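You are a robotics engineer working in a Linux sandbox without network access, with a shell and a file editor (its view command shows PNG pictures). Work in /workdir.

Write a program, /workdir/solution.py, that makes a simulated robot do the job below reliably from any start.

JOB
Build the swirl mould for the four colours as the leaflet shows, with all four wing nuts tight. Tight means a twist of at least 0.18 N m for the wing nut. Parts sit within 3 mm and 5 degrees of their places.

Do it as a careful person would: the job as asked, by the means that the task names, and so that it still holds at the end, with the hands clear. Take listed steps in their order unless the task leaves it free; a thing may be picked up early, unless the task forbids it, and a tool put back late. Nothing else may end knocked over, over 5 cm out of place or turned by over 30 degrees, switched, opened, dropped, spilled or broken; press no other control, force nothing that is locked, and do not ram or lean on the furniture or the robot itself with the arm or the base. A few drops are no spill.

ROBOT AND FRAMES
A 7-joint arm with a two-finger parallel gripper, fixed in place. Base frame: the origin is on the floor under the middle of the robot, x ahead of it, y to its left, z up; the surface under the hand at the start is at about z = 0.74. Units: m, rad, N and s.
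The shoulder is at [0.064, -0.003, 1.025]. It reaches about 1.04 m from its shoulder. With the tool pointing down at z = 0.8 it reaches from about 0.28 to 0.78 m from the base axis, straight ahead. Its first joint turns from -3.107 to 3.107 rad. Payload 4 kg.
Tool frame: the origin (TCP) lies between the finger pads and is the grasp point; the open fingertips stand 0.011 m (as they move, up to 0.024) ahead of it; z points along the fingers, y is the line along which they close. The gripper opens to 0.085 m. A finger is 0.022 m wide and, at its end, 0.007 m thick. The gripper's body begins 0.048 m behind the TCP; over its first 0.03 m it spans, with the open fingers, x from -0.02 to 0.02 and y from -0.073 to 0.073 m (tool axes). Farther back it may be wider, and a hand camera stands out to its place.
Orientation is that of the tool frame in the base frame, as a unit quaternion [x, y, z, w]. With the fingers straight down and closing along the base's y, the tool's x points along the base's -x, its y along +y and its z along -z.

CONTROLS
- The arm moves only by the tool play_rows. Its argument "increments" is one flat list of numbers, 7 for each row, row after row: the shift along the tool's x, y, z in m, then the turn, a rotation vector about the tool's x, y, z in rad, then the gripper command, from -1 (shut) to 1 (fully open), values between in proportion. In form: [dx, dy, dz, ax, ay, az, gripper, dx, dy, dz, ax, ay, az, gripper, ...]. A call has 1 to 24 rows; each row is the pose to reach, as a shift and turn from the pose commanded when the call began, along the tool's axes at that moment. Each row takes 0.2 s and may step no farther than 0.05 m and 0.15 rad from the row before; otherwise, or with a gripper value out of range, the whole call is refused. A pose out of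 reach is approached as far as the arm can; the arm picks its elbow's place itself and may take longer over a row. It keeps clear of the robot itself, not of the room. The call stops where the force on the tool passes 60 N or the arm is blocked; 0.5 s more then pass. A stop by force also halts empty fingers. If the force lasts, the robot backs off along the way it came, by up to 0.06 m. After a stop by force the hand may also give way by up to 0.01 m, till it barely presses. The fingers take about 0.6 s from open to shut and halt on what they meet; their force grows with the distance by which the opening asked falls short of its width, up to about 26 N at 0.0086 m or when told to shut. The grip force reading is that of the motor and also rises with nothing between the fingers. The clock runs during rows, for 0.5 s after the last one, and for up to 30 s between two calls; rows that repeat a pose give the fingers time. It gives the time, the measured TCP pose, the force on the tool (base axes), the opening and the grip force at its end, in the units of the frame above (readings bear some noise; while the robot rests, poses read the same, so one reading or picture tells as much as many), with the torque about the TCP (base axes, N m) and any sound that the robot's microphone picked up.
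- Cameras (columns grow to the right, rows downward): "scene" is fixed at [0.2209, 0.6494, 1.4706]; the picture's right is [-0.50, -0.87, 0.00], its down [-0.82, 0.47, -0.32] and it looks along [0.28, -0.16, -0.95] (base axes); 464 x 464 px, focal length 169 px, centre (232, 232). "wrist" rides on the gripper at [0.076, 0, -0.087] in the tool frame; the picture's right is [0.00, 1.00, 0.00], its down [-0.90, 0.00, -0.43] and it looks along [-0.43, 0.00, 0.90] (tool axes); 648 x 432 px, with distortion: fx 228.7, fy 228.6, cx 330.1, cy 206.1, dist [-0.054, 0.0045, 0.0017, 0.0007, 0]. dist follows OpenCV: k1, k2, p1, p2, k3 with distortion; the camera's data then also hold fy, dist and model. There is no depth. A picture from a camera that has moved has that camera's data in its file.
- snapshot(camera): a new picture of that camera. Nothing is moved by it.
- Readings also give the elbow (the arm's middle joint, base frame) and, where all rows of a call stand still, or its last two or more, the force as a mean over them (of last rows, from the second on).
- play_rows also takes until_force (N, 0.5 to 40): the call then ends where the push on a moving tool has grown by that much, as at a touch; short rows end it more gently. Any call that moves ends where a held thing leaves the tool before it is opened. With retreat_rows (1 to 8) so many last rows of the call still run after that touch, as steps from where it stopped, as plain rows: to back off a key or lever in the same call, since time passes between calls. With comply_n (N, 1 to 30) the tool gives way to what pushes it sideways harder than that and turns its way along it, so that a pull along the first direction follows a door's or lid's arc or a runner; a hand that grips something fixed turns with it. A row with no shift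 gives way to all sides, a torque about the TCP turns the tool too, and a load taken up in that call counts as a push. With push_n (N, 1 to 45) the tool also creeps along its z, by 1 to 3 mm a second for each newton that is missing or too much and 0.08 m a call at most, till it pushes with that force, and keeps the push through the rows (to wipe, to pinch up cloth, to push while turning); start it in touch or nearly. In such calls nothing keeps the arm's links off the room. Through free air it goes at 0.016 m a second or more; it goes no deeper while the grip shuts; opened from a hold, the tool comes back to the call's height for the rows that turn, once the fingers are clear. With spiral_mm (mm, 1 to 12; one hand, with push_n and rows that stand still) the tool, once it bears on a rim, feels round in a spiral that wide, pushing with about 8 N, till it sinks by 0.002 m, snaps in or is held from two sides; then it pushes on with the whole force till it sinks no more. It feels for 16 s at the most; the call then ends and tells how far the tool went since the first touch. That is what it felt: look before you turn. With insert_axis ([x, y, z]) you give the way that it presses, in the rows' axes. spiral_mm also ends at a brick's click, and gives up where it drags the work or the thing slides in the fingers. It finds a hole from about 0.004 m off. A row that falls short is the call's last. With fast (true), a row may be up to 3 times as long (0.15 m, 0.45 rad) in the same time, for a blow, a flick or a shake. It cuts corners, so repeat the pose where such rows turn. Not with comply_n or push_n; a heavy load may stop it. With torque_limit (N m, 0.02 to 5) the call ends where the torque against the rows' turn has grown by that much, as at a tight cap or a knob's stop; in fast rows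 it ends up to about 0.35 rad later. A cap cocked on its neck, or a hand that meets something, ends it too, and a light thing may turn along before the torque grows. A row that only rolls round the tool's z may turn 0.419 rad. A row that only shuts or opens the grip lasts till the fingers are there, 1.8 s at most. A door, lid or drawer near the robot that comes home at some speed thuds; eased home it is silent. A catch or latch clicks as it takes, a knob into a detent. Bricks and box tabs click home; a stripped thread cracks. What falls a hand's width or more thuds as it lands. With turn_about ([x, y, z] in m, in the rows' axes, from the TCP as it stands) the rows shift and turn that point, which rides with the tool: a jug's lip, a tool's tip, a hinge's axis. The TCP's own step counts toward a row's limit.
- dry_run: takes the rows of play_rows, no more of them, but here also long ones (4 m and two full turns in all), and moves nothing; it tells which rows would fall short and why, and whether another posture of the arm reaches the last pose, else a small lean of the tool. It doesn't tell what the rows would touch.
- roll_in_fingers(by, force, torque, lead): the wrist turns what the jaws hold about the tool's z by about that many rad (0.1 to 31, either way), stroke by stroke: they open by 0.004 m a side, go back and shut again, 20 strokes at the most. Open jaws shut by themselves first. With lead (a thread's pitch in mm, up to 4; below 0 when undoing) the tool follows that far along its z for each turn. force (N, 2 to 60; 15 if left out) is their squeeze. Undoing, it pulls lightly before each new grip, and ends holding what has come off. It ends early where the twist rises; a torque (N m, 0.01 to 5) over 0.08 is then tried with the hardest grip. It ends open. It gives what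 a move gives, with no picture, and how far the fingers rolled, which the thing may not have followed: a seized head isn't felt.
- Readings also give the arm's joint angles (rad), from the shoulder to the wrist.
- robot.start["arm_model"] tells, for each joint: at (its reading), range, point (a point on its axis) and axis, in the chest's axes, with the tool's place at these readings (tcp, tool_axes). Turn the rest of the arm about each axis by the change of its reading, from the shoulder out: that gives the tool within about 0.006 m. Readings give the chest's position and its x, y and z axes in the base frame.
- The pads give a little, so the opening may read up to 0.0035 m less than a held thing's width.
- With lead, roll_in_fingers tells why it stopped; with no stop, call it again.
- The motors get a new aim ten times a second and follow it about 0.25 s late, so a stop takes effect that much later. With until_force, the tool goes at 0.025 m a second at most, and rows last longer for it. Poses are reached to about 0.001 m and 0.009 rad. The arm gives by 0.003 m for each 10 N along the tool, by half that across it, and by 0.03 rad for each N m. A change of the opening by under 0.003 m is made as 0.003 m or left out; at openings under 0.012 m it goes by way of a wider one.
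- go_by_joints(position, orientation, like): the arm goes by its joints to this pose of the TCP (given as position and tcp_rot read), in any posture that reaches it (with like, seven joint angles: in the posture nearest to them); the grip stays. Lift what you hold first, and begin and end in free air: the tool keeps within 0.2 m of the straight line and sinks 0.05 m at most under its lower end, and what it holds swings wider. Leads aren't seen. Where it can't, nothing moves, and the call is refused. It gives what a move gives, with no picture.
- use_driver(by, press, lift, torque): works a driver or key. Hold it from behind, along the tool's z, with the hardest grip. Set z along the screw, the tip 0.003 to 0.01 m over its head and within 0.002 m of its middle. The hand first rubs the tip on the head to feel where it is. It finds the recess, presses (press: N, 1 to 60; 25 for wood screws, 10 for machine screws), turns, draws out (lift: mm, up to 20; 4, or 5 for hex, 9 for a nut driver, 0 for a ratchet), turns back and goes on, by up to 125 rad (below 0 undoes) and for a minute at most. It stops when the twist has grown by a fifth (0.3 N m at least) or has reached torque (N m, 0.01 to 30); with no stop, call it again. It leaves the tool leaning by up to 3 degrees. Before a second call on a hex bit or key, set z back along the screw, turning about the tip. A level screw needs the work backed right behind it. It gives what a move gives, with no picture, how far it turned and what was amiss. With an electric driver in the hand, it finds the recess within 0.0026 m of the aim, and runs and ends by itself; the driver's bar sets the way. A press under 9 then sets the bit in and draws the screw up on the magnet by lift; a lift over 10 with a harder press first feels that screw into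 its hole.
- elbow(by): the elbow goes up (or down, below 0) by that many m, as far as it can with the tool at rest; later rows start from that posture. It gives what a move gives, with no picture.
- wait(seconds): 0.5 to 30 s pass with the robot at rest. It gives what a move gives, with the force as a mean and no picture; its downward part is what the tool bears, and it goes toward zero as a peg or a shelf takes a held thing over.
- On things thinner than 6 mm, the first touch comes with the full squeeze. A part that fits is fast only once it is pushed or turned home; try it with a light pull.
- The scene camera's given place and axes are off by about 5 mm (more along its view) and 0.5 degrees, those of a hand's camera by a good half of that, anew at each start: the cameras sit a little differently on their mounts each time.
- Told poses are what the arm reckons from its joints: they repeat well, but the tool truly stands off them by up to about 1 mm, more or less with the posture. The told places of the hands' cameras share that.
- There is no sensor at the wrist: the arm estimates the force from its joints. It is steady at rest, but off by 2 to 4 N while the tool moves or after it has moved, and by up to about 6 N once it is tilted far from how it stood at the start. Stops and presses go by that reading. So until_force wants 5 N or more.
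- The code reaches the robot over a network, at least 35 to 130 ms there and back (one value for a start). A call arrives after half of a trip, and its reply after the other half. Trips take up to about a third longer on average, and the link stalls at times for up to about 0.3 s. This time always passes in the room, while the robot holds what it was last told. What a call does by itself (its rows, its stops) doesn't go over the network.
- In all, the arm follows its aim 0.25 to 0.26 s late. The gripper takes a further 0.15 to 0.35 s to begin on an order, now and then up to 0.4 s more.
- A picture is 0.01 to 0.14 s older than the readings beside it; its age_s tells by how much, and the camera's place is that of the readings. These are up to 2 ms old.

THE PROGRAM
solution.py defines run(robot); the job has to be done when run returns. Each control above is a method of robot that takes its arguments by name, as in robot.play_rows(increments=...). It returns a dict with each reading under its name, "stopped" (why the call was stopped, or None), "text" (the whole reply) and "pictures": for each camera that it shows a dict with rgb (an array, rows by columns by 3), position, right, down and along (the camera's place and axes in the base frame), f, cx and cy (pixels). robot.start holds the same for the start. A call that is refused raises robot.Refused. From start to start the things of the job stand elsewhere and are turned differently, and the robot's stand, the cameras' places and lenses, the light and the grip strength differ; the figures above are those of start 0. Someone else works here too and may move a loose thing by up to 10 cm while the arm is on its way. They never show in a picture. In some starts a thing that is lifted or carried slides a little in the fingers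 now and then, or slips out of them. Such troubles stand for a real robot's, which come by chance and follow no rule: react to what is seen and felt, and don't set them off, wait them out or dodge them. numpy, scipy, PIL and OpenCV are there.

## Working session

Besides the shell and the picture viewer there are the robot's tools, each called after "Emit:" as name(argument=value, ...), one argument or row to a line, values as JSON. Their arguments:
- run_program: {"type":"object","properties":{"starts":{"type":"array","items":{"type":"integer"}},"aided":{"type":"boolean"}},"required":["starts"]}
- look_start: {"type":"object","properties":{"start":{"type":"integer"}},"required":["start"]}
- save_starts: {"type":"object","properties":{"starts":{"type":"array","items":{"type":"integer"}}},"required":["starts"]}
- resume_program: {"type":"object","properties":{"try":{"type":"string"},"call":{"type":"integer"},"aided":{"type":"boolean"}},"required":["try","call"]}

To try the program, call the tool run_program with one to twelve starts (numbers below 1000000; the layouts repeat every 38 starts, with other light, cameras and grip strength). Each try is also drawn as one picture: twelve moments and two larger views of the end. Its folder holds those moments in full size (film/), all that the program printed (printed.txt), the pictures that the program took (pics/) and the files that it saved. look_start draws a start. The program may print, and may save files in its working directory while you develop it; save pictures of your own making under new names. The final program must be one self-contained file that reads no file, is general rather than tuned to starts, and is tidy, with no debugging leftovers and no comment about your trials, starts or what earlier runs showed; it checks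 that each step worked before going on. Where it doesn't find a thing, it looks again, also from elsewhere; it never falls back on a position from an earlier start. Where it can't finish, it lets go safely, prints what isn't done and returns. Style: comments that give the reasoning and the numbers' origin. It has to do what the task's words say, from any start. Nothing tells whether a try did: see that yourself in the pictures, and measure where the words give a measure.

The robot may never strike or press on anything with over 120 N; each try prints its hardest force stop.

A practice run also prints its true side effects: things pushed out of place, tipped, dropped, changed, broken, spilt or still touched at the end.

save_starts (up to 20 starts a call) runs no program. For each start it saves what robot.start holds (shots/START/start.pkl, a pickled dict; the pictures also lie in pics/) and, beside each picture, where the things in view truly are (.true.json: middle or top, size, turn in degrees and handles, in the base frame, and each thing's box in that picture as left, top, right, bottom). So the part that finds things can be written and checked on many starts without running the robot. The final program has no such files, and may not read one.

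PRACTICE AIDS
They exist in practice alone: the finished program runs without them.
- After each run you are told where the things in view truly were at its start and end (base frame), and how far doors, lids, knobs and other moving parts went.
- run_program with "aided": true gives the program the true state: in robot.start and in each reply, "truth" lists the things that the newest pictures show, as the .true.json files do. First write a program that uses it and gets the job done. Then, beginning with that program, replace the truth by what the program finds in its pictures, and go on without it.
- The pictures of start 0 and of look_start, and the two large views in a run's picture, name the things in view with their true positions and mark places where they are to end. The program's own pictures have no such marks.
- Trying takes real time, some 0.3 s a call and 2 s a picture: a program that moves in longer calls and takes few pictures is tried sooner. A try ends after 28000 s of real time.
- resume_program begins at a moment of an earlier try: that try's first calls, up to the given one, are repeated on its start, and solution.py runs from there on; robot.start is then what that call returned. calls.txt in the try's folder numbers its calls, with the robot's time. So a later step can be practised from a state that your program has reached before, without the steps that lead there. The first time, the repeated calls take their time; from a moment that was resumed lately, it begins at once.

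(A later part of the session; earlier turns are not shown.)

```bash
cd /workdir; cat src/50_plan.py
```

```text
# ---------------------------------------------------------------------------
# Planning: what stands where, how a part can be held, and the ways between.
# ---------------------------------------------------------------------------


class Thing:
    def __init__(self, shape, T, seat=None):
        self.shape, self.pose = shape, T
        self.seat = seat  # its place in the base's frame, once it is built in
        self.tight = shape is not NUT
        self.cleared = False  # whether it has been looked to that it is out of the mould's way

    @property
    def boxes(self):
        return placed(self.shape.boxes, self.pose)


ROBOT = np.vstack([box((-100, -15), (125, 210), (700, 1600)), box((-10, 130), (-70, 70), (700, 1100))])  # mast, column
BOARD_HALF = WALL_BOARD.boxes[0, 4, :2]


class World:
    def __init__(self, table):
        self.table = table
        self.things = []
        self.clutter = NO_BOXES  # places that aren't bare, though nothing known stands there
        self.keep_out = NO_BOXES  # no part is set down here

    @property
    def room(self):
        """The table's plane, its ends and back as walls (the room's walls and a cupboard stand there), and the robot."""
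        x, y = TABLE_HALF / MM
        around = np.vstack([box((-x - 300, x), (-y, y), (-100, 0)), box((x, x + 200), (-y, y), (0, 900)),
                            box((-x - 300, x), (y, y + 200), (0, 900)), box((-x, x), (-y - 200, -y), (0, 900))])
        return np.vstack([placed(around, self.table), ROBOT])

    def all_of(self, *shapes):
        return [thing for thing in self.things if not shapes or thing.shape in shapes]

    def loose(self, *shapes):
        return [thing for thing in self.all_of(*shapes) if thing.seat is None]

    def built(self, *shapes):
        return [thing for thing in self.all_of(*shapes) if thing.seat is not None]

    @property
    def base(self):
        return self.all_of(BASE)[0]

    def move_mould(self, T):
        change = T @ inv(self.base.pose)
        for thing in self.built():
            thing.pose = change @ thing.pose

    def boxes(self, *without):
        return np.vstack([NO_BOXES] + [thing.boxes for thing in self.things if thing not in without])

    def touched_by(self, boxes, thing):
        """The other loose parts that these boxes cut into."""
        return [other for other in self.loose(*SEATS) if other is not thing and clearance(boxes, other.boxes) < -2 * MM]

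    def in_the_way(self, thing):
        """What a part that is set down has to keep clear of: all but the boards' own slabs."""
        boards = self.all_of(WALL_BOARD, DIVIDER_BOARD)
        return np.vstack([self.boxes(thing, *boards), self.keep_out, self.clutter] + [board.boxes[1:] for board in boards])

    def obstacles(self, *without):
        """Heights are known better than places, so these are sunk by 2 mm: MARGIN then leaves 1 mm overhead."""
        return placed(np.vstack([self.room, self.boxes(*without)]), shift(z=-2 * MM))

    def headroom(self, boxes, thing):
        """How far boxes can sink before they meet anything but this thing, counted up to 3 mm."""
        below = np.vstack([self.room, self.boxes(thing)])
        return next((far for far in np.arange(-2, 3, 0.25) * MM if clearance(placed(boxes, shift(z=-far)), below) < 0), 3 * MM)

    def from_edge(self, point):
        return (TABLE_HALF - np.abs(carry(inv(self.table), point)[:2])).min()

    def ground(self, points, margin):
        """The height of the one flat top, table or board, that lies under all these points, or None."""
        def depth(T, half):
            return (half - np.abs(carry(inv(T), points)[:, :2])).min(1)

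        for board in self.all_of(WALL_BOARD, DIVIDER_BOARD):
            inside = depth(board.pose, BOARD_HALF)
            if inside.max() > -margin:
                return TABLE + BOARD_TOP * MM if inside.min() > margin else None
        return TABLE if depth(self.table, TABLE_HALF).min() > margin else None


MARGIN = 3 * MM
STAND_OFF = 0.06  # the hand looks from this far back before it takes hold
PULL_OUT = 0.035  # more than the deepest holder, 25 mm
CROWDED = 0.04  # nearer to the mould than this, the hand can't lean enough to stand a lying part up
BRINK = 0.15  # a part that falls nearer to the table's edge than this may roll off
OVERHEAD = TABLE + 0.135  # nothing but the leaflet stands higher than the mould's 114 mm

Grasp = namedtuple("Grasp", "pose width cost")
ACROSS = {"x": turn_z(np.pi / 2), "y": np.eye(4), "z": turn_x(np.pi / 2)}


def grasps(shape, axis, width, contact, bites, cost=0.0, leans=range(-70, 71, 10), aside=(0,), spare=3, skews=(0,)):
    """Holds across one of the part's axes, or so many degrees askew of it.

    The pads' tips pass the contact point by a bite, and it lies aside of their middle (both in mm). A hold has
    to keep some mm of both pads on the part to spare, for what the arm may be off; a short bite costs.
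    """
    half, tip = width / 2, fingertip(width * MM) / MM
    sure = [box((spare - 11, 11 - spare), (side * half - 1, side * half + 1), (tip - 34, tip - spare)) for side in (-1, 1)]
    found = []
    for skew, lean, bite, off, flip in itertools.product(skews, leans, bites, aside, (0, np.pi)):
        T = (pose(np.array(contact) * MM, skew * DEG * UP) @ ACROSS[axis] @ turn_y(np.pi - lean * DEG)
             @ shift(off * MM, 0, (bite - tip) * MM) @ turn_z(flip))
        if max(clearance(placed(pad, T), shape.boxes) for pad in sure) < 0 < clearance(placed(hand((width + 1) * MM), T), shape.boxes):
            found.append(Grasp(T, width * MM, cost + 0.7 * (bites[0] - bite) / (bites[0] - bites[-1] + 2) + abs(off) / 50))
    return found


def half_turn(axis, height):
    return shift(z=height * MM) @ pose(turn=np.pi * np.eye(3)["xyz".index(axis)]) @ shift(z=-height * MM)


AROUND = range(-180, 180, 10)
SIDEWAYS = [side * lean for side in (-1, 1) for lean in range(40, 111, 10)]
# The first hold of each part is the usual one. The others serve where it lies on its side or far off.
GRASPS = {
    WALL: [grasp for x in (0, -20, 20) for grasp in grasps(WALL, "y", 20, (x, 0, 55), (16,), abs(x) / 50)]
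    + grasps(WALL, "z", 70, (0, 0, 35), (7, 4, 1, -3, -7), 1, AROUND),
    PIN: grasps(PIN, "y", 10, (0, 0, 95), (5, 2)) + grasps(PIN, "y", 10, (0, 0, 85), (3, 0), 0.5),
    END: grasps(END, "y", 12, (0, 0, 57), (12,)) + grasps(END, "y", 12, (-33, 0, 57), (10,), 0.5)
    + grasps(END, "y", 12, (33, 0, 57), (10,), 0.5) + grasps(END, "z", 70, (0, 0, 35), (4, 0, -2, -4), 1, AROUND),
    # Held by the tab's edges, a divider shows the camera its face. Lying flat, it offers no more than its 3 mm.
    DIVIDER: grasps(DIVIDER, "x", 38, (TAB_X, 0, 83), (9, 6, 3), 0, range(-110, 111, 10))
    + grasps(DIVIDER, "x", 38, (TAB_X, 0, 83), (0.3,), 1.5, SIDEWAYS, (-11, -5, 0, 5, 11), spare=0),
    COMB: grasps(COMB, "y", 22, (0, 0, 22), (3.5, 1, -2), 0, AROUND)
    + [grasp for x in (-32, 32) for grasp in grasps(COMB, "y", 22, (x, 0, 22), (3.5,), 0.5)]
    + [grasp for x in (-55, 55) for grasp in grasps(COMB, "z", 11, (x, 0, 22.5), (6, 2, -2), 1, AROUND)]
    + grasps(COMB, "z", 28, (0, 0, 14), (6,), 1, AROUND),
    BAR: [grasp for x in (0, -17, 17, -34, 34)
          for grasp in grasps(BAR, "y", 30, (x, 0, 4), (2.5, 0.5, -1.5), abs(x) / 60)],
    # A lying nut's barrel may roll on by 11 degrees, which lowers one wing.
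    NUT: grasps(NUT, "x", 34.6, (0, 0, 15), (6, 4.5, 3), 0, AROUND, (0, -6, 6))
    + grasps(NUT, "x", 34.6, (0, 0, 15), (6, 4.5), 0.2, SIDEWAYS, (0, -6, 6), skews=(-11, 11))
    + grasps(NUT, "z", 20.8, (0, 0, 10.4), (5, 2), 1, AROUND)
    + [grasp for y in (-4, 4) for grasp in grasps(NUT, "z", 10.3, (0, y, 5.15), (1.4, 0.4), 1, AROUND, (0, -5, 5))],
}
# To slide the mould, a wall may also be held beside the comb, and by so little that a finger fits in beside a divider.
HAUL_GRASPS = [grasp for x in (-65, -45, 45, 65) for grasp in grasps(WALL, "y", 20, (x, 0, 65), (4,), 2)]


@functools.cache
def odd_grasps(shape):
    """More holds, for a part that has fallen among other things: all along its edges, and by its faces all round."""
    def along(axis, width, places, bites):
        return [grasp for contact in places for grasp in grasps(shape, axis, width, contact, bites, 2, range(-180, 180, 15), spare=spare)]

    spare = 0.5 if shape is DIVIDER else 2
    if shape is WALL:  # held farther out than this, its weight would turn it in the fingers
        return (along("z", 70, [(x, 0, 35) for x in (-75, -50, -25, 25, 50, 75)], (2, -4))
                + along("y", 20, [(x, 0, 60) for x in (-75, -45, 0, 45, 75)], (3,)))
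    if shape is END:
        return (along("z", 70, [(x, 0, 35) for x in (-42, -20, 20, 42)], (3, -2))
                + along("y", 12, [(x, 0, z) for x in (-39, 0, 39) for z in (35, 63)], (4,)))
    if shape is DIVIDER:
        return (along("z", 70, [(x, 0, 35) for x in (-100, -65, -30, 0, 25, 95)], (4, 0.3))
                + along("y", 3, [(TAB_X, 0, 88), (-101, 0, 35), (101, 0, 35)]
                        + [(x, 0, z) for x in (-101, -50, 0, 50, 101) for z in (7, 63)], (4,)))
    if shape is PIN:
        return along("y", 10, [(0, 0, z) for z in (50, 65, 80)], (3, 0))
    if shape is BAR:
        return (along("y", 30, [(x, 0, 4) for x in (0, 20, 40, 58)], (2.5, -1))
                + along("z", 8, [(x, 9, 4) for x in (0, 30, 57)], (3,)))
    if shape is COMB:
        return (along("y", 22, [(x, 0, z) for x, z in ((20, 22), (40, 22), (58, 22), (31, 7), (10, 7))], (3, 0))
                + along("z", 28, [(x, 0, 14) for x in (-31, 31)], (5, -3)))
    return along("y", 3, [(13, 0, 15)], (4,)) + along("y", 14.6, [(0, 0, 5)], (3, 1))


# Turns that leave a part looking the same.
SAME = {
    WALL: [np.eye(4), half_turn("y", 35)],
    PIN: [turn_z(angle * DEG) @ flip for angle in range(0, 360, 15) for flip in (np.eye(4), half_turn("y", 50))],
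    END: [np.eye(4), half_turn("y", 35)],
    DIVIDER: [np.eye(4)],
    COMB: [np.eye(4), turn_z(np.pi)],
    BAR: [np.eye(4)] + [half_turn(axis, 4) for axis in "xyz"],
    NUT: [np.eye(4), turn_z(np.pi)],
}
# Tilts, in degrees about its length, from which a part let go on the table falls upright.
# Comb and nut would tip the other way at some 35 degrees, a bar at 75.
TILTS = {COMB: (0, -16, 16, -22, 22, -27, 27), NUT: (0, -10, 10, -18, 18), BAR: (0, -20, 20, -40, 40, -60, 60)}
# Where one move can't stand a part up, it rests so in between. A flat wall or end can only be taken
# by its edges, one of which it has to stand on; stood on its short side, it can be taken by its faces.
RESTS = {WALL: [turn_y(np.pi / 2), turn_x(np.pi / 2)], END: [turn_y(np.pi / 2), turn_x(np.pi / 2)],
         DIVIDER: [turn_x(np.pi / 2), turn_x(-np.pi / 2)],
         PIN: [turn_x(np.pi / 2)], COMB: [turn_x(np.pi / 2), turn_x(np.pi)], NUT: [turn_x(np.pi / 2)], BAR: []}


def tipped(shape, T, ground):
    """How a part comes to lie that is let go at a tilt."""
    if abs(T[2, 2]) < np.cos((max(TILTS.get(shape, [0])) + 5) * DEG):
        return T
    return resting(shape, about_middle(shape, T, unit(np.cross(T[:3, 2], UP * T[2, 2])) * np.arccos(min(abs(T[2, 2]), 1))), ground)


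def strain(T):
    """How awkward a pose is for the arm: infinite out of reach, and growing near the joints' stops."""
    angles = joints(T)
    if angles is None:
        return np.inf
    nearness = 1 - np.minimum(angles - JOINT_LOW, JOINT_HIGH - angles) / (0.2, 0.2, 1, 0.3, 0.5, 0.3, 0.8)
    return (np.maximum(nearness, 0) ** 2).sum()


SIGHT = unit(np.array([-0.076, 0, 0.087 + 0.015]))  # from the hand camera to the fingertips, in the tool frame


def effort(tool, rise):
    """Cost of a tool pose that is reached along the fingers and left straight up, or the other way round."""
    cost = strain(tool) if tool[2, 2] < 0.05 else np.inf
    if cost < np.inf:
        cost = max(cost, strain(tool @ shift(z=-STAND_OFF)), strain(moved(tool, rise * UP)))
    slant = math.acos(-tool[2, :3] @ SIGHT)  # a picture from the side tells little of how far off a thing is
    return cost + 2 * (1 + tool[2, 2]) + max(0, slant - 55 * DEG)


def opening_for(tool, width, rise, obstacles):
    """The widest useful opening with which the hand fits in at this pose, or None."""
    def free(opening, poses):
        boxes = hand(opening)
        return all(clearance(placed(boxes, T), obstacles, 2 * MARGIN) >= MARGIN for T in poses)

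    if free(width, [moved(tool, far * UP) for far in spaced(0, rise, 0.03)]):
        for spare in (22 * MM, 14 * MM, 8 * MM):
            if free(min(width + spare, WIDEST), [tool @ shift(z=-far) for far in spaced(0, STAND_OFF, 0.02)]):
                return min(width + spare, WIDEST)
    return None


Stop = namedtuple("Stop", "cost part opening")  # the part's pose where the hand takes or leaves it
Hold = namedtuple("Hold", "grasp take")
Move = namedtuple("Move", "cost grasp take leave")


def look_alikes(shape, poses):
    return (np.array(poses)[:, None] @ np.array(SAME[shape])).reshape(-1, 4, 4)


def stops(poses, grasp, rise, obstacles):
    """Those of a part's poses that the hand can serve with this grasp, the cheapest first."""
    tools = poses @ grasp.pose
    heights = (tools[:, 2, :3] @ hand_corners(grasp.width).T).min(1) + tools[:, 2, 3]
    options = [(effort(tools[i], rise) + 4 * (1 - np.abs(poses[i, 2, :3]).max()), i) for i in np.nonzero(heights > TABLE)[0]]
    for cost, i in sorted(options):
        if cost < np.inf and (opening := opening_for(tools[i], grasp.width, rise, obstacles)):
            yield Stop(cost + 30 * (grasp.width + 22 * MM - opening), poses[i], opening)


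def best_stop(poses, grasp, rise, obstacles):
    return next(stops(poses, grasp, rise, obstacles), None)


def holds_for(shape, T, obstacles, choice=None):
    """All grasps with which a part can be taken from this pose; if there are none, those that just graze something."""
    poses = look_alikes(shape, [T])
    for graze in (0, MARGIN):
        slim = obstacles.copy()
        slim[:, 4] -= np.minimum(graze * (np.abs(slim[:, :3, 2]) < 0.5), slim[:, 4])
        holds = [Hold(grasp, best_stop(poses, grasp, PULL_OUT, slim)) for grasp in choice or GRASPS[shape]]
        holds = [Hold(grasp, take._replace(cost=take.cost + graze / MM)) for grasp, take in holds if take]
        if holds:
            break
    return holds


def best_move(shape, holds, goals, rise, obstacles):
    """The cheapest way to bring a part to one of the goals with one of these holds, or None."""
    if not goals:
        return None
    goals = look_alikes(shape, goals)
    bounds = [grasp.cost + take.cost + 2 + 2 * (goals[:, 2, :3] @ grasp.pose[:3, 2]).min() for grasp, take in holds]
    best = None
    for i in np.argsort(bounds):
        if best and bounds[i] >= best.cost:
            break
        grasp, take = holds[i]
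        leave = best_stop(goals, grasp, rise, obstacles)
        if leave and (not best or grasp.cost + take.cost + leave.cost < best.cost):
            best = Move(grasp.cost + take.cost + leave.cost, grasp, take, leave)
    return best


def free_spots(world, thing, count=12):
    """Places on the table or on a board, within easy reach, with most room around them and away from the table's edge."""
    boxes = world.in_the_way(thing)
    probe = box((-1, 1), (-1, 1), (0, 60))
    rated = []
    for radius in np.arange(0.34, 0.74, 0.02):
        for azimuth in heading(world.table[:3, 0]) + np.arange(-1.5, 1.5, 0.02 / radius):
            spot = from_polar(azimuth, radius, TABLE, 0)[:3, 3]
            if azimuth < LEFTMOST and world.ground(spot[None], 0.035):
                room = clearance(placed(probe, pose(spot)), boxes, 0.08)
                rated.append((abs(radius - 0.54) / 5 - room - min(world.from_edge(spot), BRINK) / 2, spot))
    spots = []
    for _, spot in sorted(rated, key=lambda option: option[0]):
        if len(spots) < count and all(np.linalg.norm(spot - other) > 0.07 for other in spots):
            spots.append(spot)
    return spots


def set_down_poses(world, thing, spot, turn):
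    """A part's poses on a spot, turned so and then all the way round, where it keeps clear of other things."""
    boxes, poses = world.in_the_way(thing), []
    for yaw in range(0, 360, 15):
        T = turn_z(yaw * DEG) @ turn
        T = moved(T, spot - middle(thing.shape, T))
        height = world.ground(corners(placed(thing.shape.boxes, T)), 0.01)
        if height:
            T = resting(thing.shape, T, height)
            own = placed(thing.shape.boxes, T)
            if clearance(own, boxes) > 0.012 and clearance(own, world.keep_out[-1:], 0.1) > CROWDED:
                poses.append(T)
    return poses


def at_holders(world, thing, upright):
    """Poses of a divider that stands in its board's holders, or that lies across them with room under its tab."""
    if upright:
        local = [seat_at(x, y, BOARD_TOP, yaw) for x, y, yaw in itertools.product(SLOTS_X, (0, -20, 20), (-90, 90))]
    else:
        local = [seat_at(x, y, SLOT_TOP + 1.5, yaw) @ turn_x(tilt * DEG) @ shift(z=-35 * MM)
                 for x, y, yaw, tilt in itertools.product((46, 84), (-30, 0, 30), (-90, 90), (-90, 90))]
    boards = world.all_of(DIVIDER_BOARD)
    others = world.boxes(thing, *boards)
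    return [board.pose @ T for board in boards for T in local if clearance(placed(DIVIDER.boxes, board.pose @ T), others) > 1.5 * MM]


def best_set_down(world, thing, holds, spots, urgent=False):
    """A move to a free spot that stands the part up or, failing that, rests it so that the next move can stand or fit it.

    A divider can stand only in its holders. If it is urgent that the part leaves its place, any rest will do.
    """
    shape, obstacles = thing.shape, np.vstack([world.obstacles(thing), world.keep_out[-1:]])
    if shape is DIVIDER:
        standing = [at_holders(world, thing, True)]
        rests = [(at_holders(world, thing, False), standing[0])]
    else:
        standing = [[T for tilt in TILTS.get(shape, (0,)) for T in set_down_poses(world, thing, spot, turn_x(tilt * DEG))]
                    for spot in spots]
        rests = []
    for goals in standing:
        if move := best_move(shape, holds, goals, PULL_OUT, obstacles):
            return move
    elsewhere = ((set_down_poses(world, thing, spot, rest), goals)
                 for rest in RESTS[shape] for spot, goals in zip(spots, itertools.cycle(standing)))
    for poses, goals in itertools.chain(rests, elsewhere):
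        while move := best_move(shape, holds, poses, PULL_OUT, obstacles):
            then = holds_for(shape, move.leave.part, obstacles)
            if (urgent or best_move(shape, then, goals, PULL_OUT, obstacles)
                    or any(best_fitting(world, thing, then, seat) for seat in open_seats(world, shape))):
                return move
            poses = [T for T in poses if not within(nearest_like(shape, T, move.leave.part), move.leave.part, 0.05, 20 * DEG)]
    return None


SHOVE_RUN_UP, SHOVE_RISE = 7 * MM, 0.05


def slides(world, thing):
    """The ways and lengths by which a part can be slid without meeting anything, each with a merit before it."""
    def merit(T, length):
        """Room above and beside the part counts; so do the reach that it asks for and the length of the slide."""
        own = placed(shape.boxes, resting(shape, T, min(lowest(shape, T), TABLE + PLATE * MM)))
        above = np.vstack([placed(own, shift(z=height)) for height in (0.012, 0.04, 0.07)])
        reach = np.hypot(*(middle(shape, T) - SHOULDER)[:2])
        return clearance(above, obstacles, 0.06) - max(0, reach - 0.64) / 2 - length / 12

    shape, obstacles = thing.shape, world.obstacles(thing)
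    least = min(0, clearance(thing.boxes, obstacles)) - MM
    inside = min(BRINK / 2, world.from_edge(middle(shape, thing.pose)))
    axes = [heading(axis) for axis in thing.pose[:3, :3].T if abs(axis[2]) < 0.7] + [heading(world.base.pose[:3, 0])]
    for angle in np.unique(np.round([wrap(axis + turn * DEG) for axis in axes for turn in range(0, 360, 45)], 1)):
        way = turn_z(angle)[:3, 0]
        for length in range(5, 230, 5):
            T = moved(thing.pose, length * MM * way)
            if clearance(placed(shape.boxes, T), obstacles) < least or world.from_edge(middle(shape, T)) < inside:
                break
            if length % 25 == 0:
                yield merit(T, length * MM), way, length * MM


def behind(thing, way):
    """Poses of the shut hand, the most upright first, from which it meets a part after a short run along the way."""
    centre = middle(thing.shape, thing.pose)
    heights = [TABLE + (level + 1.5) * MM for level in (0, BOARD_TOP, PLATE)] + [centre[2] - 1.5 * MM]
    slants = sorted(itertools.product((0, -20, 20, -40, 40), (0, -15, 15, -30, 30)), key=np.linalg.norm)
    for (lean, tilt), turn, height in itertools.product(slants, (0, np.pi), sorted(heights, key=lambda z: abs(z - centre[2] + 3 * MM))):
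        T = pose(centre, heading(way) * UP) @ turn_x(tilt * DEG) @ turn_y(np.pi - lean * DEG) @ turn_z(turn) @ shift(z=-fingertip(0))
        T = moved(T, (height - carry(T, hand_corners(0))[:, 2].min()) * UP)
        if joints(T) is not None and clearance(placed(hand(0), T), thing.boxes) < -MM:
            while (room := clearance(placed(hand(0), T), thing.boxes)) < SHOVE_RUN_UP - MM:
                T = moved(T, (room - SHOVE_RUN_UP) * way)
            yield T


def best_shove(world, thing, random):
    """Tool poses before and after the shut fingers slide a part to where there is more room round it, or None."""
    obstacles = world.obstacles(thing)
    for _, way, length in sorted(slides(world, thing), key=lambda slide: random.normal(0, 0.004) - slide[0]):
        for start in behind(thing, way):
            path = [moved(start, far * way) for far in spaced(0, length + SHOVE_RUN_UP, 0.015)]
            over_ends = [moved(end, rise * UP) for end in (start, path[-1]) for rise in (SHOVE_RISE / 2, SHOVE_RISE)]
            if all(joints(T) is not None and clearance(placed(hand(0), T), obstacles, 2 * MARGIN) >= MARGIN for T in path + over_ends):
                return start, path[-1]
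    return None


def nearest_like(shape, T, other):
    """The look-alike of the pose T that is nearest to the other."""
    return min(look_alikes(shape, [T]), key=lambda like: gap(like, other)[1])


def climb(T, height, radius):
    """Poses from T up to a height, and at last drawn in to the radius. A joint that nears its stop stays there."""
    poses = [T]
    for z in spaced(T[2, 3], max(height, T[2, 3]), 0.02)[1:]:
        before, angles = solve(poses[-1]), solve(at_height(poses[-1], z))
        poses.append(tool_at(np.clip(before + wrap(angles - before), JOINT_LOW, JOINT_HIGH)))
    polar = to_polar(poses[-1])
    polar[1] = min(polar[1], radius)
    return poses + [from_polar(*polar)]


def route(start, goal, load, obstacles):
    """Rows up, across and down that keep the load (boxes in the tool frame) clear, or None."""
    def room(T):
        return clearance(placed(load, T), obstacles, 0.02)

    def level(T):
        return T[2, 3] + OVERHEAD - corners(placed(load, T))[:, 2].min()

    def fine(poses, least):
        angles = [joints(T, SLACK) for T in poses[1:]]
        return (all(a is not None for a in angles) and np.abs(np.diff(angles, axis=0)).max(initial=0) < 0.7
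                and all(room(T) > least for T in poses))

    # Beside something tall, the hand may have to draw back along its fingers first, or to go round it.
    bulges = np.random.default_rng(0).normal(size=(12, 7)) * (0.1, 0.15, 0, 0.2, 0.3, 0.3, 0.3)
    for bulge, back, extra, radius in itertools.product([0, *bulges], (0, 2), (0, 0.04, 0.09, 0.16), (1, 0.58, 0.46)):
        up, down = ([T @ shift(z=-0.03 * i) for i in range(back)] + climb(T @ shift(z=-0.03 * back), level(T) + extra, radius)
                    for T in (start, goal))
        if fine(up, min(room(start), 0.012) - 2 * MM) and fine(down, min(room(goal), 0.012) - 2 * MM):
            across = [at_height(T, max(T[2, 3], level(T))) for T in arc(up[-1], down[-1], bulge)]
            if fine(across, min(room(up[-1]), room(down[-1])) - 5 * MM):
                # The arm lags and would cut the corners, so it gets a row to catch up at each.
                return rows_along(up) + [up[-1]] + rows_along(across) + [down[-1]] + rows_along(down[::-1])
    return None
```

```bash
cd /workdir; cat src/60_mould.py src/65_stock.py
```

```text
# ---------------------------------------------------------------------------
# The mould: where each part belongs, in the base's frame.
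# ---------------------------------------------------------------------------

RIM = PLATE + WALL_HEIGHT  # the top of walls, ends and dividers
PIN_FOOT = 8


def seat_at(x, y, z, yaw):
    return pose(np.array([x, y, z]) * MM, (0, 0, yaw * DEG))


# The leaflet's steps. The +y side of walls and ends, with the grooves, looks inwards. The outer
# dividers have their tabs at one end and the middle one at the other.
SEATS = {
    WALL: [seat_at(0, -ROW_Y, PLATE, 0), seat_at(0, ROW_Y, PLATE, 180)],
    PIN: [seat_at(0, y, PIN_FOOT, 0) for y in (-ROW_Y, ROW_Y)],
    END: [seat_at(END_X, 0, PLATE, 90), seat_at(-END_X, 0, PLATE, -90)],
    DIVIDER: [seat_at(0, -PITCH, PLATE, 0), seat_at(0, 0, PLATE, 180), seat_at(0, PITCH, PLATE, 0)],
    COMB: [seat_at(0, 0, RIM - 17, 90)],
    BAR: [seat_at(x, 0, RIM, 90) for x in (-STUD_X, STUD_X)],
    NUT: [seat_at(x, y, RIM + 8, 0) for x, y in STUDS],
}
# How far above its seat a part first meets what it has to slide over or into.
ENTRY = {WALL: (STUD_TOP - PLATE) * MM, PIN: (RIM - PIN_FOOT) * MM, END: WALL_HEIGHT * MM, DIVIDER: WALL_HEIGHT * MM,
         COMB: (PIN_FOOT + 100 - RIM) * MM, BAR: (STUD_TOP - RIM) * MM, NUT: (STUD_TOP - RIM - 8) * MM}
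THREAD = 6 * MM  # a nut slides on till it is this far above the bar
HOVER = 7 * MM  # above the entry, while the part is lined up
# The parts that guide another one in, and how far from its middle they do so.
GUIDES = {PIN: (WALL, 0), END: (WALL, 46 * MM), DIVIDER: (END, 108 * MM), COMB: (PIN, ROW_Y * MM)}
SCREW_REACH = 0.689  # a nut is looked at and turned with the tool straight down, which reaches this far


def open_seats(world, shape):
    return [seat for seat in SEATS[shape] if not any(thing.seat is seat for thing in world.built())]


def lined_up(world, shape, seat):
    """A seat in the robot's frame, shifted and turned by the play that its guides have taken up."""
    T = world.base.pose @ seat
    if shape not in GUIDES:
        return T
    kind, half = GUIDES[shape]
    offsets = []
    for side in (-1, 1):
        point = carry(T, (side * half, 0, RIM * MM - seat[2, 3]))
        guide = min(world.built(kind), key=lambda thing: np.linalg.norm(thing.pose[:2, 3] - point[:2]))
        drawn = nearest_like(kind, world.base.pose @ guide.seat, guide.pose)
        offsets.append((carry(guide.pose @ inv(drawn), point) - point) @ T[:3, :3])
    (x0, y0, _), (x1, y1, _) = offsets
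    return T @ shift((x0 + x1) / 2, (y0 + y1) / 2) @ turn_z((y1 - y0) / (2 * half) if half else 0)


def due(world):
    """The kind of part that the leaflet asks for next, or None."""
    return next((shape for shape in SEATS if open_seats(world, shape)), None)


def best_fitting(world, thing, holds, seat):
    """The cheapest move of a part into a seat, or None. A nut is left where its thread begins, at any turn."""
    shape, T = thing.shape, world.base.pose @ seat
    goals = [T @ pose(THREAD * UP, spin * DEG * UP) for spin in range(0, 180, 20)] if shape is NUT else [T]
    return best_move(shape, holds, goals, ENTRY[shape] + HOVER - (goals[0] - T)[2, 3], world.obstacles(thing))


def pairing(world, shape):
    """Loose parts matched with open seats so that the last one too can be put in; the easiest pair first."""
    things, seats = world.loose(shape), open_seats(world, shape)
    costs = np.full((len(things), len(seats)), 99.0)
    for i, thing in enumerate(things):
        holds = holds_for(shape, thing.pose, world.obstacles(thing))
        for j, seat in enumerate(seats):
            move = best_fitting(world, thing, holds, seat)
            costs[i, j] = move.cost if move else costs[i, j]
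    return [(things[i], seats[j]) for i, j in sorted(zip(*linear_sum_assignment(costs)), key=lambda pair: costs[pair])]


def lying_on(world, thing):
    """The loose parts that would be lifted along with this one."""
    return world.touched_by(np.vstack([placed(thing.boxes, shift(z=rise)) for rise in spaced(3 * MM, PULL_OUT, 0.01)]), thing)


def blocking(world, thing):
    """The loose parts near this one without which there would be more holds on it, the worst first."""
    def holds(*without):
        return len(holds_for(thing.shape, thing.pose, world.obstacles(thing, *without)))

    near = [other for other in world.loose(*SEATS) if other is not thing and clearance(other.boxes, thing.boxes, 0.1) < 0.06]
    return sorted((other for other in near if holds(other) > holds()), key=holds, reverse=True)


def lying_on_mould(world):
    return world.touched_by(placed(box((-145, 145), (-66, 66), (PLATE, 130)), world.base.pose), None)


def site(path):
    """The room that the base sweeps on a path, and that the finished mould takes at its end."""
    return np.vstack([placed(BASE.boxes[:1], T) for T in path] + [placed(box((-145, 145), (-66, 66), (0, 120)), path[-1])])


def crowded(world, thing):
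    """Whether a small part lies in the mould's way, or so near that its walls would keep the hand from it."""
    def ease(*more):
        holds = holds_for(thing.shape, thing.pose, np.vstack([world.obstacles(thing), *more]))
        return min((hold.grasp.cost + hold.take.cost for hold in holds), default=np.inf)

    room = clearance(thing.boxes, world.keep_out, 0.1)
    return room < (CROWDED if abs(thing.pose[2, 2]) < 0.7 else 0.01) or room < 0.1 and ease(world.keep_out) > ease() + 0.6


def stud_reach(T):
    return np.hypot(*(carry(T, [(x * MM, y * MM, 0) for x, y in STUDS]) - SHOULDER)[:, :2].T).max()


def haul_path(world, movable):
    """Poses of the base for a short slide that brings all studs within reach, past all but the movable things."""
    start = world.base.pose
    # The mould is easy to hold while it is empty, so it is slid then, with room to spare for later nudges.
    if stud_reach(start) <= SCREW_REACH - (0 if world.built(PIN) else 6 * MM):
        return [start]
    boxes = np.vstack([world.boxes(*world.built(), *movable), world.clutter])
    least = min(4 * MM, clearance(placed(BASE.boxes, start), boxes) - 0.5 * MM)
    along, aside = (world.table[:3, axis] for axis in (0, 1))

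    def slid(pull, side, turn):
        return moved(start @ turn_z(turn), side * aside - pull * along)

    def free(T):
        plate = placed(BASE.boxes, T)
        return clearance(plate, boxes, 0.01) > least and world.ground(corners(plate[:1]), 0.001) == TABLE

    options = itertools.product(np.arange(0, 0.25, 0.01), np.arange(-20, 21) * 4 * MM, np.arange(-30, 31) * 2 * DEG)
    for pull, side, turn in sorted(options, key=lambda option: np.hypot(np.hypot(*option[:2]), 0.1 * option[2])):
        goal = slid(pull, side, turn)
        if stud_reach(goal) < SCREW_REACH - 0.018 and free(goal):  # the mould lags behind the hand by up to 12 mm
            for via in (slid(share * pull, side, turn) for share in (1, 0.5, 0)):
                path = rows_along([start, via, goal], 0.01)
                if all(free(T) for T in path):
                    return path
    raise Trouble("there is no room to bring the mould within reach")


# ---------------------------------------------------------------------------
# Taking stock: from a round of pictures to the things on the table.
# ---------------------------------------------------------------------------

# The share of its edges that a thing shows where the fit has it: mostly over 0.6, by chance 0.3 or so.
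# Less will do for the mould and for a part in the fingers, which are known to be there.
SEEN, GLIMPSED = 0.5, 0.38


def find_table(pictures, wood):
    """The pose of the table's top, with x pointing away from the robot: where its outline takes in the most wood."""
    survey = Survey(pictures, wood, shift(*SHOULDER[:2]), (1.5, 1.5), 5 * MM)
    share = survey.layer("wood", TABLE)
    gain = np.float32((share > 0.6) - 0.05 * (share < 0.2))
    centre = len(gain) // 2

    def best_place(yaw):
        turned = cv2.warpAffine(gain, cv2.getRotationMatrix2D((centre, centre), -yaw, 1), gain.shape)
        means = cv2.blur(turned, np.rint(2 * TABLE_HALF[::-1] / survey.cell).astype(int), borderType=cv2.BORDER_CONSTANT)[centre:]
        ahead, aside = np.unravel_index(means.argmax(), means.shape)
        return means.max(), survey.area @ turn_z(yaw * DEG) @ shift(ahead * survey.cell, (aside - centre) * survey.cell, TABLE)

    wooden, T = max(map(best_place, np.arange(-180, 180, 0.5)), key=lambda place: place[0])
    if wooden < 0.15:
        raise Trouble("the table is not in sight")
    return T


def table_survey(world, pictures, wood):
    return Survey(pictures, wood, world.table, TABLE_HALF - (5 * MM, 40 * MM), 3 * MM).confine()


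def joined(things, T):
    """Several things as one shape with its origin at T."""
    whole = Shape("mould", "something", 6)
    for thing in things:
        local = inv(T) @ thing.pose
        edges, faces = thing.shape.edges @ local[:3, :3].T, thing.shape.faces @ local[:3, :3].T
        edges[:, 0] += local[:3, 3]
        faces[:, 0] += local[:3, 3]
        whole.edges, whole.faces = np.vstack([whole.edges, edges]), np.vstack([whole.faces, faces])
        whole.radii = np.append(whole.radii, thing.shape.radii)
        whole.boxes = whole.cores = np.vstack([whole.cores, placed(thing.shape.cores, local)])
    return whole


def account_for(survey, things):
    for shape in {thing.shape for thing in things}:
        boxes = np.vstack([thing.boxes for thing in things if thing.shape is shape])
        if shape is LEAFLET:  # its pictures have the colours of all the parts, and its sheet curls
            boxes[:, 4] += 8 * MM
            survey.cover(boxes)
        else:
            survey.cover(boxes, "steel" if shape is WALL else shape.tint)  # in the shade, white is as dark as steel


def find_mould(survey, world):
    """Finds the base, or the mould as far as it is built."""
    built = world.built()
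    shape = joined(built, world.base.pose) if len(built) > 1 else BASE
    found = find(survey, shape, KINDS[BASE], world.boxes(*built), [thing.pose for thing in world.all_of(BASE)])
    if not found:
        raise Trouble("the mould is not in sight")
    if not built:
        world.things.append(Thing(BASE, found[0], np.eye(4)))
    world.move_mould(min(found[0], found[0] @ turn_z(np.pi), key=lambda T: gap(T, world.base.pose)[1]))


def find_board(survey, world, shape, parts, hints):
    """The boards look alike, either way round. The parts in its holders, on the +x half, tell which is which."""
    def evidence(T):
        places = [carry(inv(T), thing.pose[:3, 3]) for thing in world.loose(*parts)]
        return (sum(0 < x < BOARD_HALF[0] and abs(y) < BOARD_HALF[1] for x, y, _ in places)
                + sum(farthest(shape, T, hint) < 0.03 for hint in hints))

    slabs = find(survey, shape, BOARDS, world.boxes(), hints)
    if slabs:
        world.things.append(Thing(shape, max((T @ turn_z(turn) for T in slabs for turn in (0, np.pi)), key=evidence)))
        survey.cover(world.things[-1].boxes)


def take_stock(world, pictures, wood):
    """Finds everything anew. Only what is built in is remembered."""
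    survey = table_survey(world, pictures, wood)
    before = {shape: [thing.pose for thing in world.loose(shape)] for shape in (*KINDS, WALL_BOARD, DIVIDER_BOARD)}
    world.things = world.built()
    for shape, kind in KINDS.items():
        missing = kind.count - len(world.built(shape))
        if shape is BASE:
            find_mould(survey, world)
        elif missing:
            poses = find(survey, shape, kind._replace(count=missing), world.boxes(), before[shape])
            world.things += [Thing(shape, T) for T in poses]
        account_for(survey, world.built() if shape is BASE else world.loose(shape))
    for shape, parts in ((DIVIDER_BOARD, [DIVIDER]), (WALL_BOARD, [END, PIN])):
        find_board(survey, world, shape, parts, before[shape])
    # Now that it is known what hides what, each fit is worth doing again.
    for thing in world.loose(*SEATS):
        again = fit(thing.shape, thing.pose, pictures, world.boxes(thing), KINDS[thing.shape].spread, search=0)
        thing.pose = settled(thing.shape, again.pose)
    # What is left over is the cloth, or a part that wasn't recognised. The boards' rims are too thin to count.
    survey.cover(world.boxes(*world.all_of(WALL_BOARD, DIVIDER_BOARD)))
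    odd = survey.layer("something", TABLE + 5 * MM) > 0.65
    spots = survey.floor[cv2.erode(odd.astype(np.uint8), np.ones((3, 3))) > 0]
    spots = np.unique(np.rint(spots / 0.02), axis=0) * 0.02 + TABLE * UP
    world.clutter = np.vstack([NO_BOXES] + [placed(box((-12, 12), (-12, 12), (0, 30)), pose(spot)) for spot in spots])


def fit_seated(world, thing, pictures):
    """Fits a part within the play of its seat. A nut on its stud may stand at any turn and height."""
    seat, others = world.base.pose @ thing.seat, world.boxes(thing)
    if thing.shape is not NUT:
        return fit(thing.shape, nearest_like(thing.shape, seat, thing.pose), pictures, others, spread(0.7, 0.05, 0.05, 0.4), search=4)
    return max((fit(NUT, seat @ pose(z * MM * UP, spin * DEG * UP), pictures, others, spread(0.5, 2, 1, 10), search=5)
                for z in (0, 3, 6) for spin in range(0, 180, 20)), key=lambda one: one.support)


def find_again(world, thing, pictures, wood):
    """Finds one loose part in close pictures, whichever way it lies."""
    shape, others = thing.shape, world.boxes(thing)
    reach = np.ptp(corners(shape.boxes), axis=0).max() / 2 + 0.025
    survey = Survey(pictures, wood, pose(middle(shape, thing.pose)), (reach, reach), shape.step / 2 * MM)
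    account_for(survey, [other for other in world.all_of(*KINDS) if other is not thing])
    found = find(survey, shape, KINDS[shape]._replace(count=1), others, [thing.pose])
    if not found or any(clearance(placed(shape.boxes, found[0]), other.boxes) < -2 * MM
                        for other in world.loose(shape) if other is not thing):
        raise Trouble(f"the {shape.name} is not where it was")
    T = settled(shape, fit(shape, found[0], pictures, others, KINDS[shape].spread, search=3).pose)
    thing.pose = right_way_round(shape, T, pictures, others)
```

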